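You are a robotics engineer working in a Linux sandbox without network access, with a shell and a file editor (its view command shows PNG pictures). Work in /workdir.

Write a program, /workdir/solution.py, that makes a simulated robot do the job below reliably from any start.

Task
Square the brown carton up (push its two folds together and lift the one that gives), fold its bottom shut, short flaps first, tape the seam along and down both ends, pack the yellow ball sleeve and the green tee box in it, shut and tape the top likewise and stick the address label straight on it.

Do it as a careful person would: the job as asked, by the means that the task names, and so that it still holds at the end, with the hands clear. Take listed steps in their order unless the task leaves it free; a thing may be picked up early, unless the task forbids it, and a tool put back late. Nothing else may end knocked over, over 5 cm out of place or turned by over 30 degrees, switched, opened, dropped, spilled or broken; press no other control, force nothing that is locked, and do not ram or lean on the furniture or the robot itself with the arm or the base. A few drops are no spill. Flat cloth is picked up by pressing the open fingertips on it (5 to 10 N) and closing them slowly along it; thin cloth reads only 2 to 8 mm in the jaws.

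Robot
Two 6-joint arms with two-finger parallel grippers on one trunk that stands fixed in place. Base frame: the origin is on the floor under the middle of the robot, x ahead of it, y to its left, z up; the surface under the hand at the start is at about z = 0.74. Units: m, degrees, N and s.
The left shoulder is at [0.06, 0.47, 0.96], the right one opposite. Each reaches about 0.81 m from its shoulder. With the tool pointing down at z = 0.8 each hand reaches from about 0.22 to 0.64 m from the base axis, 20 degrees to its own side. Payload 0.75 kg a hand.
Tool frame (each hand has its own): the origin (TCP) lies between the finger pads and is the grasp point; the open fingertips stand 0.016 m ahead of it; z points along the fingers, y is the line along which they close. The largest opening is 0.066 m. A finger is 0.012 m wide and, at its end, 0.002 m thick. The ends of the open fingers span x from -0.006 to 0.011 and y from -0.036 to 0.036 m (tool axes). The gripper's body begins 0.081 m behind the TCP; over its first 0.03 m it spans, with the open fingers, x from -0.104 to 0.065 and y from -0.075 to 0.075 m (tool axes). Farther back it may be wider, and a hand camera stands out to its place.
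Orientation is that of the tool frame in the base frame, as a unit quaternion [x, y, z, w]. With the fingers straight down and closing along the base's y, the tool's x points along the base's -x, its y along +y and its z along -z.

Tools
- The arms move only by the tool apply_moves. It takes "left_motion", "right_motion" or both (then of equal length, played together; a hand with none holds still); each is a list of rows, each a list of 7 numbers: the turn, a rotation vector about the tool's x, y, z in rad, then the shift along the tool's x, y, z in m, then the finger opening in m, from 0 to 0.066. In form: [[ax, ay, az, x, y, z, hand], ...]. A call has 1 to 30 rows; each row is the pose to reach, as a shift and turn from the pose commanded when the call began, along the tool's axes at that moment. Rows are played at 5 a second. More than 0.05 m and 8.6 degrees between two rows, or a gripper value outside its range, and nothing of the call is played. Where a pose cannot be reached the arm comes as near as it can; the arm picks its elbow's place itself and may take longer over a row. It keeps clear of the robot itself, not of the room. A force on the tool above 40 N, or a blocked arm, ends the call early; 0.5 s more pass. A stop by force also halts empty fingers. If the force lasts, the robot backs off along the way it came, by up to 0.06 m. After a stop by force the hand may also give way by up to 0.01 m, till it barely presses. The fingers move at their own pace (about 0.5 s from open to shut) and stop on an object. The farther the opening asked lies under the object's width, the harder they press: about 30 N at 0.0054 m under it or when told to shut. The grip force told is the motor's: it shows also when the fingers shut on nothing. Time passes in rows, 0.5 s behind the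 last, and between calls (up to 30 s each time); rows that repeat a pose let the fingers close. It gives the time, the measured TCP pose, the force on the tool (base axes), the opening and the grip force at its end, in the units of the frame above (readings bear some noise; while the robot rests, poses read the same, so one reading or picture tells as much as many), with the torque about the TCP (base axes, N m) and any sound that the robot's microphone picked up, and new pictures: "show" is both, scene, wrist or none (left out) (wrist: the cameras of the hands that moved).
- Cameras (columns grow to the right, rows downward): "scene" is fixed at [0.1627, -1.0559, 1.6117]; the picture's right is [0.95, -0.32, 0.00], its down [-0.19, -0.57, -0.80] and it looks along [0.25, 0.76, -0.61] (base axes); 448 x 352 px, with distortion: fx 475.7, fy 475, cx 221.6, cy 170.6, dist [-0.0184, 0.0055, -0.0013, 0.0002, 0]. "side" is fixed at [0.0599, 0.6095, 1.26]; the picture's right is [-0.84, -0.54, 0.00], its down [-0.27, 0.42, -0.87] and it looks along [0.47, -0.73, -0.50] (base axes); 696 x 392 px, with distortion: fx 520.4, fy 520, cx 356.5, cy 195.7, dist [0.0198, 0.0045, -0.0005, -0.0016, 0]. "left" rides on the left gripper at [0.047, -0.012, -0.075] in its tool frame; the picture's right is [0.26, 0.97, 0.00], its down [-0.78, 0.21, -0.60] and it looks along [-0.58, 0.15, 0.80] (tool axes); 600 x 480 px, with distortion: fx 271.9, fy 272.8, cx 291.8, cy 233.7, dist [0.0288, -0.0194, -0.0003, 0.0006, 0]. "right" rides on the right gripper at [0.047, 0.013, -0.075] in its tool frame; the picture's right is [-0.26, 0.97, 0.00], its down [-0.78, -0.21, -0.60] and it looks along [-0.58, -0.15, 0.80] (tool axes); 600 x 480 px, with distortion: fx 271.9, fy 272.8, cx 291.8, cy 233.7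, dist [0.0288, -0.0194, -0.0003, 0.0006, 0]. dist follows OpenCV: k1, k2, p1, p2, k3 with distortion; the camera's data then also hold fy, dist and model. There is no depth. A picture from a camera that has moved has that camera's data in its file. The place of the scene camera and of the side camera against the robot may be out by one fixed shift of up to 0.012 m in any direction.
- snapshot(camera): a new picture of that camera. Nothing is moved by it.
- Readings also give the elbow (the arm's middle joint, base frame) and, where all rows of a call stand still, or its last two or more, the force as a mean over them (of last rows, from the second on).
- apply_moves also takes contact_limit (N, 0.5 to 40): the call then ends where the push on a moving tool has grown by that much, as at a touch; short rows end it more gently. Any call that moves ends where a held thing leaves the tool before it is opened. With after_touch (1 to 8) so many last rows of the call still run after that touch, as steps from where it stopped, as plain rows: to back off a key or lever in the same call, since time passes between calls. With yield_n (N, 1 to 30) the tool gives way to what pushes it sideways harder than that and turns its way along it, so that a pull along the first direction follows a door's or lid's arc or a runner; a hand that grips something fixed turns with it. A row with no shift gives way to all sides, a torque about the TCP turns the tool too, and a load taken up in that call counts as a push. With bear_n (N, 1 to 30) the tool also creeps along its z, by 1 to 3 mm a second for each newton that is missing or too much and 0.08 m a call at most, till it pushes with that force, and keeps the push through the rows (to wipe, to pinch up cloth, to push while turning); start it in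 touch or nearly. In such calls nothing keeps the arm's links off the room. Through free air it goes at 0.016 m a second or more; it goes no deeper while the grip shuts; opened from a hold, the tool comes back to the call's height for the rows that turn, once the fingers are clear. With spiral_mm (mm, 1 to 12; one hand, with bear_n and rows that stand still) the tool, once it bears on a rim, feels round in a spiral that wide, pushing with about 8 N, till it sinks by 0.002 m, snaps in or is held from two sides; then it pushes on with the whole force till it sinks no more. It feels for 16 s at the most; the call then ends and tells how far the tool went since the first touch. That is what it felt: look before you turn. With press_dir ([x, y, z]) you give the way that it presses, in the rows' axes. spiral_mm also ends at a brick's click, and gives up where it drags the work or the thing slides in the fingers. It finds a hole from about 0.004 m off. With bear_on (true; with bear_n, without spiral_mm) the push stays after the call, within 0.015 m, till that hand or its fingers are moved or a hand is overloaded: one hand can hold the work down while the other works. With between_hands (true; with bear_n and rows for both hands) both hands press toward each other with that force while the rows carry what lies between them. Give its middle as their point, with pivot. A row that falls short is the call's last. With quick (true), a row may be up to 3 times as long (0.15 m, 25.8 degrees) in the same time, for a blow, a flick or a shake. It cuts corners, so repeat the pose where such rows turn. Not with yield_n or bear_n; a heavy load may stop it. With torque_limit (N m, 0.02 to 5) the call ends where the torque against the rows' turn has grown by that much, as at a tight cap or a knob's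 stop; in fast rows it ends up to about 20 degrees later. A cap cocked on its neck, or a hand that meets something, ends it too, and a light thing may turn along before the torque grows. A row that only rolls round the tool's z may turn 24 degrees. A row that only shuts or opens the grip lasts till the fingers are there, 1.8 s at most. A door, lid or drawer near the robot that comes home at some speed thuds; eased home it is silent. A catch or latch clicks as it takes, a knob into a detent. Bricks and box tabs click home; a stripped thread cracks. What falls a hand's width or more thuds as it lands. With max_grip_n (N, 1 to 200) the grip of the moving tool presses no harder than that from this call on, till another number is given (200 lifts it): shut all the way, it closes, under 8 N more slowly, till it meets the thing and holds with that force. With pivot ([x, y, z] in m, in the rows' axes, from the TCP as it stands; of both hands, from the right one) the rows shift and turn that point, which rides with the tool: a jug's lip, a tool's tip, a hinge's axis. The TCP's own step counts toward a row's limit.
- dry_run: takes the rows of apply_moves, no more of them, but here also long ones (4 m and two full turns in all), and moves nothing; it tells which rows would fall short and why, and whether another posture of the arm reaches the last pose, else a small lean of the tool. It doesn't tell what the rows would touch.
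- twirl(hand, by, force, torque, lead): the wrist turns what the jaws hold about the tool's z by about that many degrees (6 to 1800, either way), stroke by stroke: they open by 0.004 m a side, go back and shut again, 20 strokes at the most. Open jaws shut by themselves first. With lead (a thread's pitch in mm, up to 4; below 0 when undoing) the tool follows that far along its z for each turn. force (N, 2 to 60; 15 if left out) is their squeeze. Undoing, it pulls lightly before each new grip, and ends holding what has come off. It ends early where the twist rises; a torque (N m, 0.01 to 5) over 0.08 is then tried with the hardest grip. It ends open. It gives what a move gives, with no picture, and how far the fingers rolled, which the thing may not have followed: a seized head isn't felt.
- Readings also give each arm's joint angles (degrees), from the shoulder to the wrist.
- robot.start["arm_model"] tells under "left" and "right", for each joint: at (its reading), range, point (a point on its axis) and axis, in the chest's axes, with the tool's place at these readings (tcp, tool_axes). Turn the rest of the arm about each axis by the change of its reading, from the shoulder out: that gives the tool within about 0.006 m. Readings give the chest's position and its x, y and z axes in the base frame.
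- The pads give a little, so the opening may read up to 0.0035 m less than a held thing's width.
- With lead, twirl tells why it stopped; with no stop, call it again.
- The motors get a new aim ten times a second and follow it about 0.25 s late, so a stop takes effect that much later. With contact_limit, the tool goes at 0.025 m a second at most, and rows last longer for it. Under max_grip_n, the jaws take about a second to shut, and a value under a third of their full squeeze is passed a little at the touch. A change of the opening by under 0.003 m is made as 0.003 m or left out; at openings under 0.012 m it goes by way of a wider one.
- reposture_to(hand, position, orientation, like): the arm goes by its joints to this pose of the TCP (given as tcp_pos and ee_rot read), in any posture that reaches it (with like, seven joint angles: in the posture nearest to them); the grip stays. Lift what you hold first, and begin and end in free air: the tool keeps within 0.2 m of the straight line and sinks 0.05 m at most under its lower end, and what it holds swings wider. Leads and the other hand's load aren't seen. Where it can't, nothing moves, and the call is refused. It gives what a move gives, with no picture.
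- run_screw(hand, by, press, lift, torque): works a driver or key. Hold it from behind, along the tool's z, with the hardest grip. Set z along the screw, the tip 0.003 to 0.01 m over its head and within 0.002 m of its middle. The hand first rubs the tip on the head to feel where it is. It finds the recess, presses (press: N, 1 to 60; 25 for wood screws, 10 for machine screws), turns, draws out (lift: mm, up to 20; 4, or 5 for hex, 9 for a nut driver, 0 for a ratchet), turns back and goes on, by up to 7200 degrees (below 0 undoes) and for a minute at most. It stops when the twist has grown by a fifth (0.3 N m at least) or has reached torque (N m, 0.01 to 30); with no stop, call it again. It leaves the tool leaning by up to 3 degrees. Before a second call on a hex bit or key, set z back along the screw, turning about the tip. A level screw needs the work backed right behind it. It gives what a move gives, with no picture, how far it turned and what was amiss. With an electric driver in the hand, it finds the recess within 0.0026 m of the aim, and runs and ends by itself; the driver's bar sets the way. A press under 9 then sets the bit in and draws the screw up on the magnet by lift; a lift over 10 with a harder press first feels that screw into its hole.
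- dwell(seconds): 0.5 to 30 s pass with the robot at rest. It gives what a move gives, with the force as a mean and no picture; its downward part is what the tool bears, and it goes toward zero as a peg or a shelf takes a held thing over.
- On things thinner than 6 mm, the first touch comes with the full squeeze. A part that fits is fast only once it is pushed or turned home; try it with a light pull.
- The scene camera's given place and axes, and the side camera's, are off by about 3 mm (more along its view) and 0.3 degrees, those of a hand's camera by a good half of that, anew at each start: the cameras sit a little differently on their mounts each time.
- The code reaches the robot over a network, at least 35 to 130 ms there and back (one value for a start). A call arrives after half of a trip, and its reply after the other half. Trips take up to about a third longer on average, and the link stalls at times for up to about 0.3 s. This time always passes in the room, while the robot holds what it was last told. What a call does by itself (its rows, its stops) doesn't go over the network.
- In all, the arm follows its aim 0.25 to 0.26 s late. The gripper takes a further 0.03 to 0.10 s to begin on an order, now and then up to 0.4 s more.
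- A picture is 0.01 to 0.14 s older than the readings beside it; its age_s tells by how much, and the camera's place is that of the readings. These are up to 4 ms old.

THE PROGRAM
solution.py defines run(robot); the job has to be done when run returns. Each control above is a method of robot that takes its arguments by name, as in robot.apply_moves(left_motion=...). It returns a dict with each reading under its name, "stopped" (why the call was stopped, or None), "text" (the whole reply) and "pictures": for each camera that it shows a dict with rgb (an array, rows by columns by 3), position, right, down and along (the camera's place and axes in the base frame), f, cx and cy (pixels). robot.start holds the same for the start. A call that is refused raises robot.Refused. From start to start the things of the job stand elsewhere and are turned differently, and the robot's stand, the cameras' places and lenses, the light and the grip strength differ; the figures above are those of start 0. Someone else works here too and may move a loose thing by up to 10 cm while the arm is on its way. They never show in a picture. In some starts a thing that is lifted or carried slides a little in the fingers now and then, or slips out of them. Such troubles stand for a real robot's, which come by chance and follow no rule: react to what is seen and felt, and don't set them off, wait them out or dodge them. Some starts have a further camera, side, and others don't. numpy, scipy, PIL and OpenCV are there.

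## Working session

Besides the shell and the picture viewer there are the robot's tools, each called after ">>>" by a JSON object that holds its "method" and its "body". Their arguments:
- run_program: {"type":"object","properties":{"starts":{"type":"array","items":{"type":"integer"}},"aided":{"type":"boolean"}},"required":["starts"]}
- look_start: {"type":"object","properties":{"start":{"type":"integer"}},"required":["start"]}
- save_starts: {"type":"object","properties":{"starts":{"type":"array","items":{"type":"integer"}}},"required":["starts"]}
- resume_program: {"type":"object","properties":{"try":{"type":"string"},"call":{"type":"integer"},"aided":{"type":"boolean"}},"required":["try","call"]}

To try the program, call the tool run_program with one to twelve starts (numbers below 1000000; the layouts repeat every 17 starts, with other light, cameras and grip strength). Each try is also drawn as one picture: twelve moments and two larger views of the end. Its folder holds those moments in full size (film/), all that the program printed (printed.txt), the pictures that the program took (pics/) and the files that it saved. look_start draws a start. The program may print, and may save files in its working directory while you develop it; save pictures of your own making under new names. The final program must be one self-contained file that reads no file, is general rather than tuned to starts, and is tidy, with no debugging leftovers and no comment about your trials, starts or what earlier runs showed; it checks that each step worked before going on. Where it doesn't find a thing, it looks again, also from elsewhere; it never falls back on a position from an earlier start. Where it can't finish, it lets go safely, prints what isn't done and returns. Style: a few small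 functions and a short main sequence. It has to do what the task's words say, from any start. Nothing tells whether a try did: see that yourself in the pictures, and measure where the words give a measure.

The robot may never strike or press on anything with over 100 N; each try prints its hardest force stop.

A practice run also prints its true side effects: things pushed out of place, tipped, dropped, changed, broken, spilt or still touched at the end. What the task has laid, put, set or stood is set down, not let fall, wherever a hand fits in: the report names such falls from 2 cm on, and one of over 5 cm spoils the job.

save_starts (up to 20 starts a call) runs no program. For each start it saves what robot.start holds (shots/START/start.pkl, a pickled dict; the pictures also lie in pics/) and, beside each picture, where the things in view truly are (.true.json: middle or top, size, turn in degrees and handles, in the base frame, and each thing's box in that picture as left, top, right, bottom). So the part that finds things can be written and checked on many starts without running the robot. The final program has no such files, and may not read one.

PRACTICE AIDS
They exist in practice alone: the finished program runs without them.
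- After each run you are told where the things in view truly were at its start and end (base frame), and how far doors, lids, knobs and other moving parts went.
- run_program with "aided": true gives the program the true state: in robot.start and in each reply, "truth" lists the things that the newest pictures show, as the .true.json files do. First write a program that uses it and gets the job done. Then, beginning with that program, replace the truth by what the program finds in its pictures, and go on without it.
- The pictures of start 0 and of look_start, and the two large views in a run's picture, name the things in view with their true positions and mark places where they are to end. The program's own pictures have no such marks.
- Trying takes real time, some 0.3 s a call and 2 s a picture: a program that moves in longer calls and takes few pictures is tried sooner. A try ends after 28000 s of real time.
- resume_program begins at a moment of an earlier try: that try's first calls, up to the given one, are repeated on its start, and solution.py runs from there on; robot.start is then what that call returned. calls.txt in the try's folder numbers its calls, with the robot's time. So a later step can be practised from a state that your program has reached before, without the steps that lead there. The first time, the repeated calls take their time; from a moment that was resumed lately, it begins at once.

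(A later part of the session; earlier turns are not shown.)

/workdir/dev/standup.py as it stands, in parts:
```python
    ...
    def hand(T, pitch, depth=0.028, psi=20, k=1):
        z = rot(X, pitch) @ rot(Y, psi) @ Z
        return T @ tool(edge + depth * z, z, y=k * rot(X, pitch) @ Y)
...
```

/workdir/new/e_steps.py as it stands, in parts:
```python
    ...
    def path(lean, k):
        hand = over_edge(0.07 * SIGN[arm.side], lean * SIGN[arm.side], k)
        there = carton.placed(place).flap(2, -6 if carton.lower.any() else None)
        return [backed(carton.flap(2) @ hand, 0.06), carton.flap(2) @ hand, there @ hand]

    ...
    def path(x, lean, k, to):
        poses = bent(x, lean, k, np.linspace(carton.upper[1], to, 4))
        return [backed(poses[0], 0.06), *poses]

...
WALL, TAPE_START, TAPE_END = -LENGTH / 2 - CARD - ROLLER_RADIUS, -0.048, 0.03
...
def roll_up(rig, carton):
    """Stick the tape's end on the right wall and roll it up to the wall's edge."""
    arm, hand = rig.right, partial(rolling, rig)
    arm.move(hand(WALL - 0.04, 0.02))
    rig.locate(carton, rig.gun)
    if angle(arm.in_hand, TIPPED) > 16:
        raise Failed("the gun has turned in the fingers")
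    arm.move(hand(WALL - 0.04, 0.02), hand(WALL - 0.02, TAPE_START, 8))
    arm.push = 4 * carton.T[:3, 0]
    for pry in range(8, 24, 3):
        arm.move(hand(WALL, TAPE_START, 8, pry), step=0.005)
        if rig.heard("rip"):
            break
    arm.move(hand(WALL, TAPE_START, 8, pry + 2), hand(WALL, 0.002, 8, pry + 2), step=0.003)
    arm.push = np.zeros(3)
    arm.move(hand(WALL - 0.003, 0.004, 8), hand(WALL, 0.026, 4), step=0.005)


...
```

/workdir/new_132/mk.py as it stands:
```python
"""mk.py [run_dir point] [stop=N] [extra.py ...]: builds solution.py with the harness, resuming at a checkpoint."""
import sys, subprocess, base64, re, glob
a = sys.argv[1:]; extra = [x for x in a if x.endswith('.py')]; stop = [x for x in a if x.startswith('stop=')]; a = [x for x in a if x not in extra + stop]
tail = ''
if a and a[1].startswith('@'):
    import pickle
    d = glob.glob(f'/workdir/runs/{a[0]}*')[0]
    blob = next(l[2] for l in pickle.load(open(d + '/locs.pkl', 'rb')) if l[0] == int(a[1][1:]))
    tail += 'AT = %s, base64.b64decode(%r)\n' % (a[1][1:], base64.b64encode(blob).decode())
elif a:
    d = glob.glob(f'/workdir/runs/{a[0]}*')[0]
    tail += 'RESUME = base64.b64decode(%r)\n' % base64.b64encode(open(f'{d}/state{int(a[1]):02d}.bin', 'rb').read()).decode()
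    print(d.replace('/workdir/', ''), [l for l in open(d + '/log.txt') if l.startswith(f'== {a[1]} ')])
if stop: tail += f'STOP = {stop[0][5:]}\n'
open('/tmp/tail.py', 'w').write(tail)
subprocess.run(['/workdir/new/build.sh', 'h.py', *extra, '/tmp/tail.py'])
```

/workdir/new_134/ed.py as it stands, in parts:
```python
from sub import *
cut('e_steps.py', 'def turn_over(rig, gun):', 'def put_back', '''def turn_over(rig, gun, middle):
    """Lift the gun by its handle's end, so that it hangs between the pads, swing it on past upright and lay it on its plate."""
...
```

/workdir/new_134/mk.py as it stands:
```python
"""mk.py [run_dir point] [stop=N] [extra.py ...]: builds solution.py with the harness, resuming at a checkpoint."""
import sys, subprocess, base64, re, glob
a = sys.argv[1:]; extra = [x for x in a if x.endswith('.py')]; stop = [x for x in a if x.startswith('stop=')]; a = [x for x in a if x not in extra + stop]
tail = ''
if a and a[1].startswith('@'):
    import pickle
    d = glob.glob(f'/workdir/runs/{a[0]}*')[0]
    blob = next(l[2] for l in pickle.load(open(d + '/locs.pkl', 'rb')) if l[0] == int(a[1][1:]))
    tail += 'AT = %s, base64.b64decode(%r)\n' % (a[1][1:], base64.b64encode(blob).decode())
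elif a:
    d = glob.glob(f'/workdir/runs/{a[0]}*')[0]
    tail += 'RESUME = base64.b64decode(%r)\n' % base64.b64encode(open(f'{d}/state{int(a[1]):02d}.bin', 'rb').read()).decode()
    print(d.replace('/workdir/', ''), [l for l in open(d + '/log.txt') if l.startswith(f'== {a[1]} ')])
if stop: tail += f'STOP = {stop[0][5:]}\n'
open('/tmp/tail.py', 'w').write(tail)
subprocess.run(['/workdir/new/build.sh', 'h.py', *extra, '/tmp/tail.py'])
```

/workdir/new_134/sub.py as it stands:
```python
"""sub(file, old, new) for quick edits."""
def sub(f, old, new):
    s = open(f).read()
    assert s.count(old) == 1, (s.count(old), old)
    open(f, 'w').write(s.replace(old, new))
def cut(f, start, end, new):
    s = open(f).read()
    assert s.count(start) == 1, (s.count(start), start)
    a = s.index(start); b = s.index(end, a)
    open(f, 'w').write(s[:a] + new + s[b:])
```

```bash
cd /workdir; cut -c1-200 runs/137_*/log.txt | tail -n +25; grep -h "see tape_strip/roll_up" runs/134*/log.txt | sed 's/.*w[0-9]* [bt] [-0-9 bt]* err/err/' | awk '{print}' | head -52 | cut -c1-70 | paste - - | column -t -s$'\t'
```

```text
  #735 see drag/strayed tape gun 0.85 sc ri si d=2 [0 0 0] [-0 0 0] [667 -396] 148  err [3 -0 -2] 2 tilt 90
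  r put_back/drag cost 0.50 (0.036 0 15 45) [  7  42  54   5  74 -41]
  #738 press r put_back/drag [0 0 3] [ 3. -0.  5.]
  #745 see put_back/look tape gun 0.12 0.18 0.37 0.85 0.14 0.38 0.0 0.11 0.13 sc ri si d=233 [0 0 0] [-0 0 -0] [584 -502] 158  err [5 5 -3] -1 tilt 176
  #751 see put_back/look tape gun 0.78 0.78 0.25 0.78 0.36 0.32 0.04 0.78 0.79 sc ri le si d=7 [0 0 0] [0 -0 0] [582 -504] 159  
  #758 see turn_over/strayed tape gun 0.81 sc le si d=3 [0 0 0] [0 0 0] [582 -503] 159  err [3 4 -3] -0 tilt 176
  r put_back/turn_over cost 0.34 (-30 1 0.08) [ -5  50  62 -16  41  21]
  #761 grasp r put_back/turn_over w=21.8 f=22
  r put_back/turn_over cost 1.13 (-50 [506 -480 769]) [ -4  14  71 -11 105 -37]
  #774 see put_back/look tape gun 0.99 ri le si d=10 [0 0 0] [-0 -0 -1] [515 -477] 31  
  #780 see lead/strayed tape gun 0.92 ri le si d=2 [0 0 0] [0 -0 -1] [515 -478] 30  err [5 2 0] 0 tilt 0
  r put_back/lead cost 0.07 (0 1 0) [ -7  22 106  -5  53 -39]
  #783 grasp r put_back/lead w=21.8 f=22
  #792 see put_back/look tape gun 1.0 ri le si d=5 [0 0 0] [0 -0 -1] [532 -489] 1  err [5 2 0] 0 tilt 0
  #798 shows tape_strip/taped 1.00
  #803 shows tape_strip/taped 1.00bash: column: command not found
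```

```bash
cd /workdir/new; cat > /tmp/e.py <<'EOF'
import sys; sys.path.insert(0,'/workdir/new')
from sub import *
sub('e_steps.py','for pry in range(8, 24, 3):','for pry in range(7, 22, 2):')
sub('e_steps.py','hand(WALL, TAPE_START, 8, pry + 2), hand(WALL, 0.002, 8, pry + 2)','hand(WALL, TAPE_START, 8, pry + 3), hand(WALL, 0.002, 8, pry + 4)')
EOF
python3 /tmp/e.py; timeout 500 python3 mock.py 1 | tail -2; python3 mk.py
```

```text
places [370 -50] [370 30] [400 -120] 100 [520 250] 0 [490 340] 180
DONE #654 t=1150 cpu=82
```

>>> {"method": "run_program", "body": {"starts": [137,138,139,140,141,142,143,152], "aided": true}}

```text
start 137: the program ran to its end; ended at 1644 s after 1237 calls; force stops 0; side effects: none; picture: runs/138_start137/film.png
truly, at the start (base frame, m): brown carton middle [0.398, -0.217, 0.742], turned -58.0 degrees; yellow ball sleeve middle [0.407, 0.009, 0.763], turned 156.0 degrees; brown carton inside top [0.36, -0.241, 0.818], turned -58.0 degrees; green tee box middle [0.398, 0.155, 0.755], turned 121.0 degrees; address label middle [0.556, 0.024, 0.815], turned -75.0 degrees; brown carton back bottom flap middle [0.403, -0.391, 0.751], turned to 0.0 degrees (shut 90.0, open 0.0); brown carton back wall middle [0.478, -0.344, 0.751], turned to 178.0 degrees (shut 90.0, open 0.0); brown carton left top flap middle [0.454, -0.146, 0.748], turned to 0.0 degrees (shut 90.0, open 0.0); brown carton right bottom flap middle [0.422, -0.415, 0.744], turned to -0.0 degrees (shut 90.0, open 0.0); brown carton right wall middle [0.494, -0.369, 0.744], turned to 2.0 degrees (shut 90.0, open 0.0); label feeder middle [0.59, 0.033, 0.777], turned -75.0 degrees; brown carton left wall middle [0.382, -0.192, 0.748],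 turned to 2.0 degrees (shut 90.0, open 0.0); brown carton back top flap middle [0.553, -0.296, 0.751], turned to 0.0 degrees (shut 90.0, open 0.0); brown carton front bottom flap middle [0.323, -0.265, 0.742], turned to 0.0 degrees (shut 90.0, open 0.0); brown carton front top flap middle [0.473, -0.17, 0.742], turned to 0.0 degrees (shut 90.0, open 0.0); brown carton left bottom flap middle [0.31, -0.237, 0.748], turned to 0.0 degrees (shut 90.0, open 0.0)
truly, at the end (base frame, m): brown carton middle [0.463, -0.087, 0.792], turned -94.0 degrees; address label middle [0.349, -0.074, 0.845], turned -5.0 degrees; brown carton right top flap middle [0.381, -0.15, 0.839], turned to 89.9 degrees (shut 90.0, open 0.0); brown carton left top flap middle [0.391, -0.013, 0.838], turned to 91.2 degrees (shut 90.0, open 0.0); brown carton back top flap middle [0.347, -0.078, 0.843], turned to 90.2 degrees (shut 90.0, open 0.0); brown carton right wall middle [0.378, -0.188, 0.792], turned to 90.0 degrees (shut 90.0, open 0.0); brown carton left wall middle [0.394, 0.025, 0.792], turned to 90.0 degrees (shut 90.0, open 0.0); brown carton front top flap middle [0.424, -0.084, 0.843], turned to 90.1 degrees (shut 90.0, open 0.0); brown carton back wall middle [0.309, -0.076, 0.792], turned to 90.0 degrees (shut 90.0, open 0.0); brown carton back bottom flap middle [0.347, -0.078, 0.742], turned to 90.0 degrees (shut 90.0, open 0.0); brown carton front bottom flap middle [0.424, -0.084, 0.742], turned to 90.0 degrees (shut 90.0, open 0.0); label feeder middle [0.59, 0.033, 0.777], turned -75.0 degrees
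truly, parts that move: brown carton back bottom flap turns from 90 (shut) to 0 (open) degrees: 0 at the start, -3.1 to 90.3 on the way, 90 at the end; brown carton back wall turns from 90 (shut) to 0 (open) degrees: 178 at the start, 45.5 to 178 on the way, 90 at the end; brown carton left top flap turns from 90 (shut) to 0 (open) degrees: 0 at the start, 0 to 172 on the way, 91.2 at the end; brown carton right bottom flap turns from 90 (shut) to 0 (open) degrees: -0 at the start, -0 to 172 on the way, 89.7 at the end; brown carton right wall turns from 90 (shut) to 0 (open) degrees: 2 at the start, 2 to 134.5 on the way, 90 at the end; brown carton left wall turns from 90 (shut) to 0 (open) degrees: 2 at the start, 2 to 134.5 on the way, 90 at the end; brown carton back top flap turns from 90 (shut) to 0 (open) degrees: 0 at the start, -1.9 to 90.3 on the way, 90.2 at the end; brown carton front bottom flap turns from 90 (shut) to 0 (open) degrees: 0 at the start, -0.6 to 90.3 on the way, 90 at the end

start 138: the program ran to its end; ended at 1499 s after 1133 calls; force stops 0; side effects: none; picture: runs/138_start138/film.png
truly, at the start (base frame, m): brown carton middle [0.462, -0.1, 0.742], turned -105.0 degrees; yellow ball sleeve middle [0.345, 0.113, 0.763], turned 105.0 degrees; brown carton inside top [0.419, -0.088, 0.818], turned -105.0 degrees; green tee box middle [0.463, 0.095, 0.755], turned 88.0 degrees; address label middle [0.522, 0.264, 0.815], turned -89.0 degrees; label feeder middle [0.558, 0.264, 0.777], turned -89.0 degrees; brown carton back bottom flap middle [0.337, -0.221, 0.751], turned to 0.0 degrees (shut 90.0, open 0.0); brown carton front bottom flap middle [0.376, -0.077, 0.742], turned to 0.0 degrees (shut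 90.0, open 0.0); brown carton left bottom flap middle [0.388, -0.049, 0.748], turned to 0.0 degrees (shut 90.0, open 0.0); brown carton right bottom flap middle [0.333, -0.251, 0.744], turned to -0.0 degrees (shut 90.0, open 0.0); brown carton back wall middle [0.423, -0.245, 0.751], turned to 178.0 degrees (shut 90.0, open 0.0); brown carton left wall middle [0.47, -0.071, 0.748], turned to 2.0 degrees (shut 90.0, open 0.0); brown carton back top flap middle [0.508, -0.268, 0.751], turned to 0.0 degrees (shut 90.0, open 0.0); brown carton front top flap middle [0.548, -0.124, 0.742], turned to 0.0 degrees (shut 90.0, open 0.0); brown carton left top flap middle [0.552, -0.093, 0.748], turned to 0.0 degrees (shut 90.0, open 0.0)
truly, at the end (base frame, m): brown carton middle [0.495, -0.058, 0.792], turned -91.0 degrees; address label middle [0.378, -0.059, 0.845], turned -180.0 degrees; brown carton right top flap middle [0.417, -0.125, 0.839], turned to 90.0 degrees (shut 90.0, open 0.0); brown carton left top flap middle [0.42, 0.012, 0.837], turned to 93.4 degrees (shut 90.0, open 0.0); brown carton back top flap middle [0.38, -0.056, 0.843], turned to 90.3 degrees (shut 90.0, open 0.0); brown carton right wall middle [0.416, -0.163, 0.792], turned to 89.9 degrees (shut 90.0, open 0.0); brown carton left wall middle [0.421, 0.05, 0.792], turned to 89.9 degrees (shut 90.0, open 0.0); brown carton front top flap middle [0.457, -0.057, 0.843], turned to 90.3 degrees (shut 90.0, open 0.0); brown carton back wall middle [0.342, -0.055, 0.792], turned to 90.1 degrees (shut 90.0, open 0.0); brown carton back bottom flap middle [0.38, -0.056, 0.742], turned to 90.0 degrees (shut 90.0, open 0.0); label feeder middle [0.558, 0.264, 0.777], turned -89.0 degrees; brown carton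 front bottom flap middle [0.457, -0.057, 0.742], turned to 90.0 degrees (shut 90.0, open 0.0); red tape gun middle [0.491, -0.522, 0.769], turned 6.0 degrees
truly, parts that move: brown carton back bottom flap turns from 90 (shut) to 0 (open) degrees: 0 at the start, -2.3 to 90.3 on the way, 90 at the end; brown carton front bottom flap turns from 90 (shut) to 0 (open) degrees: 0 at the start, -0.8 to 90.3 on the way, 90 at the end; brown carton left bottom flap turns from 90 (shut) to 0 (open) degrees: 0 at the start, -4.5 to 102.2 on the way, 89.7 at the end; brown carton right bottom flap turns from 90 (shut) to 0 (open) degrees: -0 at the start, -0 to 172 on the way, 89.9 at the end; brown carton back wall turns from 90 (shut) to 0 (open) degrees: 178 at the start, 46.2 to 178 on the way, 90.1 at the end; brown carton left wall turns from 90 (shut) to 0 (open) degrees: 2 at the start, 2 to 133.8 on the way, 89.9 at the end; brown carton back top flap turns from 90 (shut) to 0 (open) degrees: 0 at the start, -1.8 to 90.3 on the way, 90.3 at the end; brown carton front top flap turns from 90 (shut) to 0 (open) degrees: 0 at the start, -5.6 to 90.3 on the way, 90.3 at the end

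start 139: the program ran to its end; ended at 1560 s after 1234 calls; force stops 0; side effects: none; picture: runs/138_start139/film.png
truly, at the start (base frame, m): brown carton middle [0.513, -0.203, 0.742], turned -71.0 degrees; yellow ball sleeve middle [0.392, 0.049, 0.763], turned 103.0 degrees; brown carton inside top [0.471, -0.217, 0.818], turned -71.0 degrees; green tee box middle [0.508, 0.063, 0.755], turned 39.0 degrees; address label middle [0.613, 0.077, 0.815], turned -98.0 degrees; brown carton back bottom flap middle [0.478, -0.373, 0.751], turned to 0.0 degrees (shut 90.0, open 0.0); brown carton right bottom flap middle [0.492, -0.401, 0.744], turned to -0.0 degrees (shut 90.0, open 0.0); brown carton front bottom flap middle [0.429, -0.232, 0.742], turned to 0.0 degrees (shut 90.0, open 0.0); brown carton back wall middle [0.562, -0.344, 0.751], turned to 178.0 degrees (shut 90.0, open 0.0); brown carton left bottom flap middle [0.423, -0.202, 0.748], turned to 0.0 degrees (shut 90.0, open 0.0); brown carton left wall middle [0.503, -0.174, 0.748], turned to 2.0 degrees (shut 90.0, open 0.0); brown carton back top flap middle [0.646, -0.315, 0.751], turned to 0.0 degrees (shut 90.0, open 0.0); brown carton front top flap middle [0.597, -0.173, 0.742], turned to 0.0 degrees (shut 90.0, open 0.0); brown carton left top flap middle [0.583, -0.146, 0.748], turned to 0.0 degrees (shut 90.0, open 0.0); red tape gun middle [0.56, -0.551, 0.769], turned 24.0 degrees; label feeder middle [0.648, 0.072, 0.777], turned -98.0 degrees
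truly, at the end (base frame, m): brown carton middle [0.488, -0.04, 0.792], turned -89.0 degrees; address label middle [0.372, -0.047, 0.845], turned -179.0 degrees; brown carton right top flap middle [0.412, -0.11, 0.839], turned to 90.0 degrees (shut 90.0, open 0.0); brown carton left top flap middle [0.41, 0.028, 0.836], turned to 94.9 degrees (shut 90.0, open 0.0); brown carton back top flap middle [0.373, -0.041, 0.843], turned to 90.3 degrees (shut 90.0, open 0.0); brown carton right wall middle [0.413, -0.148, 0.792], turned to 90.0 degrees (shut 90.0, open 0.0); brown carton left wall middle [0.41, 0.066, 0.792], turned to 90.0 degrees (shut 90.0, open 0.0); brown carton front top flap middle [0.45, -0.041, 0.843], turned to 90.3 degrees (shut 90.0, open 0.0); brown carton back wall middle [0.334, -0.042, 0.792], turned to 90.0 degrees (shut 90.0, open 0.0); brown carton back bottom flap middle [0.373, -0.041, 0.742], turned to 90.0 degrees (shut 90.0, open 0.0); label feeder middle [0.648, 0.072, 0.777], turned -98.0 degrees
truly, parts that move: brown carton back bottom flap turns from 90 (shut) to 0 (open) degrees: 0 at the start, -2.1 to 90.3 on the way, 90 at the end; brown carton right bottom flap turns from 90 (shut) to 0 (open) degrees: -0 at the start, -0.3 to 172 on the way, 89.7 at the end; brown carton front bottom flap turns from 90 (shut) to 0 (open) degrees: 0 at the start, -0.9 to 90.3 on the way, 90 at the end; brown carton back wall turns from 90 (shut) to 0 (open) degrees: 178 at the start, 46.4 to 178 on the way, 90 at the end; brown carton left bottom flap turns from 90 (shut) to 0 (open) degrees: 0 at the start, -1.5 to 100.4 on the way, 89.7 at the end; brown carton left wall turns from 90 (shut) to 0 (open) degrees: 2 at the start, 2 to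 133.6 on the way, 90 at the end; brown carton back top flap turns from 90 (shut) to 0 (open) degrees: 0 at the start, -2 to 90.3 on the way, 90.3 at the end; brown carton front top flap turns from 90 (shut) to 0 (open) degrees: 0 at the start, -5.3 to 90.3 on the way, 90.3 at the end

start 140: the program ran to its end; ended at 1688 s after 1305 calls; force stops 0; side effects: none; picture: runs/138_start140/film.png
truly, at the start (base frame, m): brown carton middle [0.461, -0.156, 0.742], turned -123.0 degrees; yellow ball sleeve middle [0.33, 0.104, 0.763], turned 106.0 degrees; brown carton inside top [0.424, -0.131, 0.818], turned -123.0 degrees; green tee box middle [0.466, 0.112, 0.755], turned 16.0 degrees; address label middle [0.589, 0.095, 0.815], turned -63.0 degrees; brown carton back wall middle [0.379, -0.281, 0.751], turned to 178.0 degrees (shut 90.0, open 0.0); brown carton back bottom flap middle [0.305, -0.233, 0.751], turned to 0.0 degrees (shut 90.0, open 0.0); brown carton left wall middle [0.477, -0.131, 0.748], turned to 2.0 degrees (shut 90.0, open 0.0); brown carton front bottom flap middle [0.386, -0.107, 0.742], turned to 0.0 degrees (shut 90.0, open 0.0); brown carton right wall middle [0.362, -0.307, 0.744], turned to 2.0 degrees (shut 90.0, open 0.0); brown carton left bottom flap middle [0.406, -0.084, 0.748], turned to 0.0 degrees (shut 90.0, open 0.0); brown carton back top flap middle [0.453, -0.33, 0.751], turned to 0.0 degrees (shut 90.0, open 0.0); brown carton right bottom flap middle [0.291, -0.26, 0.744], turned to -0.0 degrees (shut 90.0, open 0.0); brown carton front top flap middle [0.535, -0.204, 0.742], turned to 0.0 degrees (shut 90.0, open 0.0); brown carton left top flap middle [0.548, -0.177, 0.748], turned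 to 0.0 degrees (shut 90.0, open 0.0); brown carton right top flap middle [0.434, -0.353, 0.744], turned to -0.0 degrees (shut 90.0, open 0.0)
truly, at the end (base frame, m): brown carton middle [0.485, -0.041, 0.792], turned -88.0 degrees; address label middle [0.368, -0.047, 0.845], turned -178.0 degrees; brown carton right top flap middle [0.41, -0.111, 0.839], turned to 90.0 degrees (shut 90.0, open 0.0); brown carton left top flap middle [0.406, 0.026, 0.835], turned to 96.3 degrees (shut 90.0, open 0.0); brown carton back top flap middle [0.369, -0.044, 0.843], turned to 90.3 degrees (shut 90.0, open 0.0); brown carton left wall middle [0.405, 0.064, 0.792], turned to 89.9 degrees (shut 90.0, open 0.0); brown carton right wall middle [0.411, -0.15, 0.792], turned to 89.9 degrees (shut 90.0, open 0.0); brown carton front top flap middle [0.446, -0.042, 0.843], turned to 90.2 degrees (shut 90.0, open 0.0); brown carton back wall middle [0.331, -0.045, 0.792], turned to 90.1 degrees (shut 90.0, open 0.0); brown carton back bottom flap middle [0.369, -0.044, 0.742], turned to 90.0 degrees (shut 90.0, open 0.0); label feeder middle [0.621, 0.111, 0.777], turned -63.0 degrees
truly, parts that move: brown carton back wall turns from 90 (shut) to 0 (open) degrees: 178 at the start, 46.1 to 178 on the way, 90.1 at the end; brown carton back bottom flap turns from 90 (shut) to 0 (open) degrees: 0 at the start, -2.5 to 90.3 on the way, 90 at the end; brown carton left wall turns from 90 (shut) to 0 (open) degrees: 2 at the start, 2 to 133.9 on the way, 89.9 at the end; brown carton front bottom flap turns from 90 (shut) to 0 (open) degrees: 0 at the start, -0.5 to 90.3 on the way, 90 at the end; brown carton right wall turns from 90 (shut) to 0 (open) degrees: 2 at the start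, 2 to 133.9 on the way, 89.9 at the end; brown carton left bottom flap turns from 90 (shut) to 0 (open) degrees: 0 at the start, -4.5 to 99.5 on the way, 89.7 at the end; brown carton back top flap turns from 90 (shut) to 0 (open) degrees: 0 at the start, -1.9 to 90.3 on the way, 90.3 at the end; brown carton right bottom flap turns from 90 (shut) to 0 (open) degrees: -0 at the start, -0 to 172 on the way, 89.7 at the end

start 141: the program ran to its end; ended at 1854 s after 1465 calls; force stops 0; side effects: none; picture: runs/138_start141/film.png
truly, at the start (base frame, m): brown carton middle [0.482, -0.173, 0.742], turned -90.0 degrees; yellow ball sleeve middle [0.285, 0.143, 0.763], turned -111.0 degrees; brown carton inside top [0.437, -0.173, 0.818], turned -90.0 degrees; green tee box middle [0.378, 0.068, 0.755], turned 93.0 degrees; address label middle [0.489, 0.018, 0.815], turned -87.0 degrees; brown carton back bottom flap middle [0.394, -0.324, 0.751], turned to 0.0 degrees (shut 90.0, open 0.0); brown carton front bottom flap middle [0.393, -0.174, 0.742], turned to 0.0 degrees (shut 90.0, open 0.0); brown carton left bottom flap middle [0.397, -0.143, 0.748], turned to 0.0 degrees (shut 90.0, open 0.0); brown carton right bottom flap middle [0.398, -0.354, 0.744], turned to -0.0 degrees (shut 90.0, open 0.0); brown carton back wall middle [0.483, -0.323, 0.751], turned to 178.0 degrees (shut 90.0, open 0.0); label feeder middle [0.524, 0.019, 0.777], turned -87.0 degrees; brown carton left wall middle [0.482, -0.143, 0.748], turned to 2.0 degrees (shut 90.0, open 0.0); brown carton right wall middle [0.483, -0.353, 0.744], turned to 2.0 degrees (shut 90.0, open 0.0); brown carton back top flap middle [0.572, -0.322, 0.751], turned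 to 0.0 degrees (shut 90.0, open 0.0); brown carton left top flap middle [0.567, -0.142, 0.748], turned to 0.0 degrees (shut 90.0, open 0.0); brown carton front top flap middle [0.571, -0.172, 0.742], turned to 0.0 degrees (shut 90.0, open 0.0)
truly, at the end (base frame, m): brown carton middle [0.449, -0.138, 0.792], turned -91.0 degrees; address label middle [0.333, -0.141, 0.845], turned 179.0 degrees; brown carton right top flap middle [0.371, -0.205, 0.839], turned to 90.0 degrees (shut 90.0, open 0.0); brown carton left top flap middle [0.373, -0.068, 0.839], turned to 90.6 degrees (shut 90.0, open 0.0); brown carton back top flap middle [0.333, -0.136, 0.843], turned to 90.3 degrees (shut 90.0, open 0.0); brown carton right wall middle [0.37, -0.244, 0.792], turned to 89.8 degrees (shut 90.0, open 0.0); brown carton left wall middle [0.374, -0.03, 0.792], turned to 89.8 degrees (shut 90.0, open 0.0); brown carton front top flap middle [0.411, -0.137, 0.843], turned to 90.3 degrees (shut 90.0, open 0.0); brown carton back wall middle [0.295, -0.136, 0.792], turned to 90.2 degrees (shut 90.0, open 0.0); label feeder middle [0.524, 0.02, 0.777], turned -88.0 degrees
truly, parts that move: brown carton back bottom flap turns from 90 (shut) to 0 (open) degrees: 0 at the start, -2.5 to 90.3 on the way, 90 at the end; brown carton front bottom flap turns from 90 (shut) to 0 (open) degrees: 0 at the start, 0 to 90.3 on the way, 90 at the end; brown carton left bottom flap turns from 90 (shut) to 0 (open) degrees: 0 at the start, -1.9 to 99.9 on the way, 89.7 at the end; brown carton right bottom flap turns from 90 (shut) to 0 (open) degrees: -0 at the start, -0.1 to 172 on the way, 89.8 at the end; brown carton back wall turns from 90 (shut) to 0 (open) degrees: 178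 at the start, 45 to 178 on the way, 90.2 at the end; brown carton left wall turns from 90 (shut) to 0 (open) degrees: 2 at the start, 2 to 135 on the way, 89.8 at the end; brown carton right wall turns from 90 (shut) to 0 (open) degrees: 2 at the start, 2 to 135 on the way, 89.8 at the end; brown carton back top flap turns from 90 (shut) to 0 (open) degrees: 0 at the start, -6 to 90.3 on the way, 90.3 at the end

start 142: the program ran to its end; ended at 2481 s after 2071 calls; force stops 0; side effects: mail carton back top is still touched; mail carton front top is still touched; picture: runs/138_start142/film.png
truly, at the start (base frame, m): brown carton middle [0.478, -0.213, 0.742], turned -112.0 degrees; yellow ball sleeve middle [0.314, 0.039, 0.763], turned -45.0 degrees; brown carton inside top [0.437, -0.196, 0.818], turned -112.0 degrees; green tee box middle [0.459, 0.028, 0.755], turned 68.0 degrees; address label middle [0.562, -0.001, 0.815], turned -99.0 degrees; brown carton back bottom flap middle [0.339, -0.318, 0.751], turned to 0.0 degrees (shut 90.0, open 0.0); brown carton right bottom flap middle [0.332, -0.348, 0.744], turned to -0.0 degrees (shut 90.0, open 0.0); brown carton back wall middle [0.422, -0.352, 0.751], turned to 178.0 degrees (shut 90.0, open 0.0); brown carton front bottom flap middle [0.395, -0.179, 0.742], turned to 0.0 degrees (shut 90.0, open 0.0); brown carton left bottom flap middle [0.41, -0.153, 0.748], turned to 0.0 degrees (shut 90.0, open 0.0); brown carton right wall middle [0.41, -0.38, 0.744], turned to 2.0 degrees (shut 90.0, open 0.0); brown carton left wall middle [0.489, -0.185, 0.748], turned to 2.0 degrees (shut 90.0, open 0.0); brown carton back top flap middle [0.504, -0.385, 0.751], turned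 to 0.0 degrees (shut 90.0, open 0.0); brown carton right top flap middle [0.489, -0.411, 0.744], turned to -0.0 degrees (shut 90.0, open 0.0); brown carton front top flap middle [0.56, -0.246, 0.742], turned to 0.0 degrees (shut 90.0, open 0.0); brown carton left top flap middle [0.568, -0.217, 0.748], turned to 0.0 degrees (shut 90.0, open 0.0)
truly, at the end (base frame, m): brown carton middle [0.462, -0.1, 0.792], turned -91.0 degrees; address label middle [0.562, 0.0, 0.815], turned -100.0 degrees; brown carton left top flap middle [0.387, -0.03, 0.838], turned to 92.3 degrees (shut 90.0, open 0.0); brown carton left wall middle [0.388, 0.008, 0.792], turned to 89.6 degrees (shut 90.0, open 0.0); brown carton front top flap middle [0.424, -0.099, 0.843], turned to 90.3 degrees (shut 90.0, open 0.0); brown carton back top flap middle [0.347, -0.098, 0.843], turned to 90.3 degrees (shut 90.0, open 0.0); brown carton back wall middle [0.309, -0.097, 0.792], turned to 90.4 degrees (shut 90.0, open 0.0); brown carton right top flap middle [0.384, -0.167, 0.839], turned to 90.0 degrees (shut 90.0, open 0.0); brown carton right wall middle [0.383, -0.206, 0.792], turned to 89.6 degrees (shut 90.0, open 0.0); label feeder middle [0.597, -0.006, 0.777], turned -100.0 degrees
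truly, parts that move: brown carton back bottom flap turns from 90 (shut) to 0 (open) degrees: 0 at the start, -2.5 to 90.3 on the way, 90 at the end; brown carton right bottom flap turns from 90 (shut) to 0 (open) degrees: -0 at the start, -0.3 to 172 on the way, 89.7 at the end; brown carton back wall turns from 90 (shut) to 0 (open) degrees: 178 at the start, 45 to 178 on the way, 90.4 at the end; brown carton front bottom flap turns from 90 (shut) to 0 (open) degrees: 0 at the start, -0.5 to 90.3 on the way, 89.9 at the end; brown carton left bottom flap turns from 90 (shut) to 0 (open) degrees: 0 at the start, -1.4 to 101 on the way, 89.7 at the end; brown carton right wall turns from 90 (shut) to 0 (open) degrees: 2 at the start, 2 to 135 on the way, 89.6 at the end; brown carton left wall turns from 90 (shut) to 0 (open) degrees: 2 at the start, 2 to 135 on the way, 89.6 at the end; brown carton back top flap turns from 90 (shut) to 0 (open) degrees: 0 at the start, -7.5 to 90.3 on the way, 90.3 at the end

start 143: the program ran to its end; ended at 1477 s after 1120 calls; force stops 0; side effects: none; picture: runs/138_start143/film.png
truly, at the start (base frame, m): brown carton middle [0.456, -0.105, 0.742], turned -114.0 degrees; yellow ball sleeve middle [0.322, 0.142, 0.763], turned 96.0 degrees; brown carton inside top [0.415, -0.087, 0.818], turned -114.0 degrees; green tee box middle [0.432, 0.183, 0.755], turned 52.0 degrees; address label middle [0.567, 0.15, 0.815], turned -108.0 degrees; brown carton back wall middle [0.396, -0.242, 0.751], turned to 178.0 degrees (shut 90.0, open 0.0); brown carton back bottom flap middle [0.314, -0.207, 0.751], turned to 0.0 degrees (shut 90.0, open 0.0); brown carton front bottom flap middle [0.375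, -0.069, 0.742], turned to 0.0 degrees (shut 90.0, open 0.0); brown carton left wall middle [0.468, -0.078, 0.748], turned to 2.0 degrees (shut 90.0, open 0.0); brown carton left bottom flap middle [0.39, -0.043, 0.748], turned to 0.0 degrees (shut 90.0, open 0.0); brown carton right bottom flap middle [0.306, -0.236, 0.744], turned to -0.0 degrees (shut 90.0, open 0.0); brown carton back top flap middle [0.477, -0.278, 0.751], turned to 0.0 degrees (shut 90.0, open 0.0); brown carton front top flap middle [0.537, -0.141, 0.742], turned to 0.0 degrees (shut 90.0, open 0.0); brown carton left top flap middle [0.546, -0.112, 0.748], turned to 0.0 degrees (shut 90.0, open 0.0); label feeder middle [0.6, 0.138, 0.777], turned -108.0 degrees; red tape gun middle [0.489, -0.47, 0.769], turned 25.0 degrees
truly, at the end (base frame, m): brown carton middle [0.486, -0.033, 0.792], turned -88.0 degrees; address label middle [0.371, -0.039, 0.845], turned -176.0 degrees; brown carton right top flap middle [0.411, -0.104, 0.839], turned to 90.0 degrees (shut 90.0, open 0.0); brown carton left top flap middle [0.407, 0.033, 0.837], turned to 93.0 degrees (shut 90.0, open 0.0); brown carton back top flap middle [0.37, -0.036, 0.843], turned to 90.3 degrees (shut 90.0, open 0.0); brown carton right wall middle [0.412, -0.142, 0.792], turned to 90.0 degrees (shut 90.0, open 0.0); brown carton left wall middle [0.406, 0.071, 0.792], turned to 90.0 degrees (shut 90.0, open 0.0); brown carton front top flap middle [0.448, -0.035, 0.843], turned to 90.3 degrees (shut 90.0, open 0.0); brown carton back wall middle [0.332, -0.037, 0.792], turned to 90.0 degrees (shut 90.0, open 0.0); brown carton back bottom flap middle [0.37, -0.036, 0.742], turned to 90.0 degrees (shut 90.0, open 0.0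); label feeder middle [0.6, 0.138, 0.777], turned -108.0 degrees; red tape gun middle [0.49, -0.466, 0.769], turned 26.0 degrees
truly, parts that move: brown carton back wall turns from 90 (shut) to 0 (open) degrees: 178 at the start, 45.6 to 178 on the way, 90 at the end; brown carton back bottom flap turns from 90 (shut) to 0 (open) degrees: 0 at the start, -2.4 to 90.3 on the way, 90 at the end; brown carton front bottom flap turns from 90 (shut) to 0 (open) degrees: 0 at the start, -0.6 to 90.3 on the way, 90 at the end; brown carton left wall turns from 90 (shut) to 0 (open) degrees: 2 at the start, 2 to 134.4 on the way, 90 at the end; brown carton left bottom flap turns from 90 (shut) to 0 (open) degrees: 0 at the start, -3.5 to 99.5 on the way, 89.7 at the end; brown carton right bottom flap turns from 90 (shut) to 0 (open) degrees: -0 at the start, -0 to 172 on the way, 89.7 at the end; brown carton back top flap turns from 90 (shut) to 0 (open) degrees: 0 at the start, -1.9 to 90.3 on the way, 90.3 at the end; brown carton front top flap turns from 90 (shut) to 0 (open) degrees: 0 at the start, -5.3 to 90.3 on the way, 90.3 at the end

start 152: the program ran to its end; ended at 1585 s after 1225 calls; force stops 0; side effects: none; picture: runs/138_start152/film.png
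truly, at the start (base frame, m): brown carton middle [0.383, -0.335, 0.742], turned -61.0 degrees; yellow ball sleeve middle [0.389, 0.079, 0.763], turned -120.0 degrees; brown carton inside top [0.344, -0.357, 0.818], turned -61.0 degrees; green tee box middle [0.513, -0.139, 0.755], turned 81.0 degrees; address label middle [0.604, -0.099, 0.815], turned -81.0 degrees; brown carton back bottom flap middle [0.378, -0.509, 0.751], turned to 0.0 degrees (shut 90.0, open 0.0); brown carton right bottom flap middle [0.396, -0.534, 0.744], turned to -0.0 degrees (shut 90.0, open 0.0); brown carton back wall middle [0.456, -0.466, 0.751], turned to 178.0 degrees (shut 90.0, open 0.0); brown carton front bottom flap middle [0.306, -0.378, 0.742], turned to 0.0 degrees (shut 90.0, open 0.0); brown carton left bottom flap middle [0.294, -0.35, 0.748], turned to 0.0 degrees (shut 90.0, open 0.0); brown carton left wall middle [0.369, -0.309, 0.748], turned to 2.0 degrees (shut 90.0, open 0.0); brown carton back top flap middle [0.534, -0.423, 0.751], turned to 0.0 degrees (shut 90.0, open 0.0); brown carton front top flap middle [0.461, -0.292, 0.742], turned to 0.0 degrees (shut 90.0, open 0.0); brown carton left top flap middle [0.443, -0.268, 0.748], turned to 0.0 degrees (shut 90.0, open 0.0); red tape gun middle [0.474, -0.674, 0.769], turned -13.0 degrees; label feeder middle [0.639, -0.094, 0.777], turned -81.0 degrees
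truly, at the end (base frame, m): brown carton middle [0.474, -0.038, 0.792], turned -87.0 degrees; address label middle [0.359, -0.04, 0.845], turned 2.0 degrees; brown carton right top flap middle [0.401, -0.111, 0.839], turned to 90.0 degrees (shut 90.0, open 0.0); brown carton left top flap middle [0.393, 0.026, 0.837], turned to 93.6 degrees (shut 90.0, open 0.0); brown carton back top flap middle [0.359, -0.044, 0.843], turned to 90.3 degrees (shut 90.0, open 0.0); brown carton left wall middle [0.391, 0.064, 0.792], turned to 90.0 degrees (shut 90.0, open 0.0); brown carton right wall middle [0.403, -0.149, 0.792], turned to 90.0 degrees (shut 90.0, open 0.0); brown carton front top flap middle [0.436, -0.04, 0.843], turned to 90.3 degrees (shut 90.0, open 0.0); brown carton back wall middle [0.32, -0.047, 0.792], turned to 90.0 degrees (shut 90.0, open 0.0); brown carton back bottom flap middle [0.359, -0.044, 0.742], turned to 90.0 degrees (shut 90.0, open 0.0); label feeder middle [0.639, -0.094, 0.777], turned -81.0 degrees
truly, parts that move: brown carton back bottom flap turns from 90 (shut) to 0 (open) degrees: 0 at the start, -2.1 to 90.3 on the way, 90 at the end; brown carton right bottom flap turns from 90 (shut) to 0 (open) degrees: -0 at the start, -0.6 to 172 on the way, 89.7 at the end; brown carton back wall turns from 90 (shut) to 0 (open) degrees: 178 at the start, 46.1 to 178 on the way, 90 at the end; brown carton front bottom flap turns from 90 (shut) to 0 (open) degrees: 0 at the start, -2 to 90.3 on the way, 90 at the end; brown carton left bottom flap turns from 90 (shut) to 0 (open) degrees: 0 at the start, 0 to 97.7 on the way, 89.7 at the end; brown carton left wall turns from 90 (shut) to 0 (open) degrees: 2 at the start, 2 to 133.9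 on the way, 90 at the end; brown carton back top flap turns from 90 (shut) to 0 (open) degrees: 0 at the start, -2.1 to 90.3 on the way, 90.3 at the end; brown carton front top flap turns from 90 (shut) to 0 (open) degrees: 0 at the start, -5.2 to 90.3 on the way, 90.3 at the end
```

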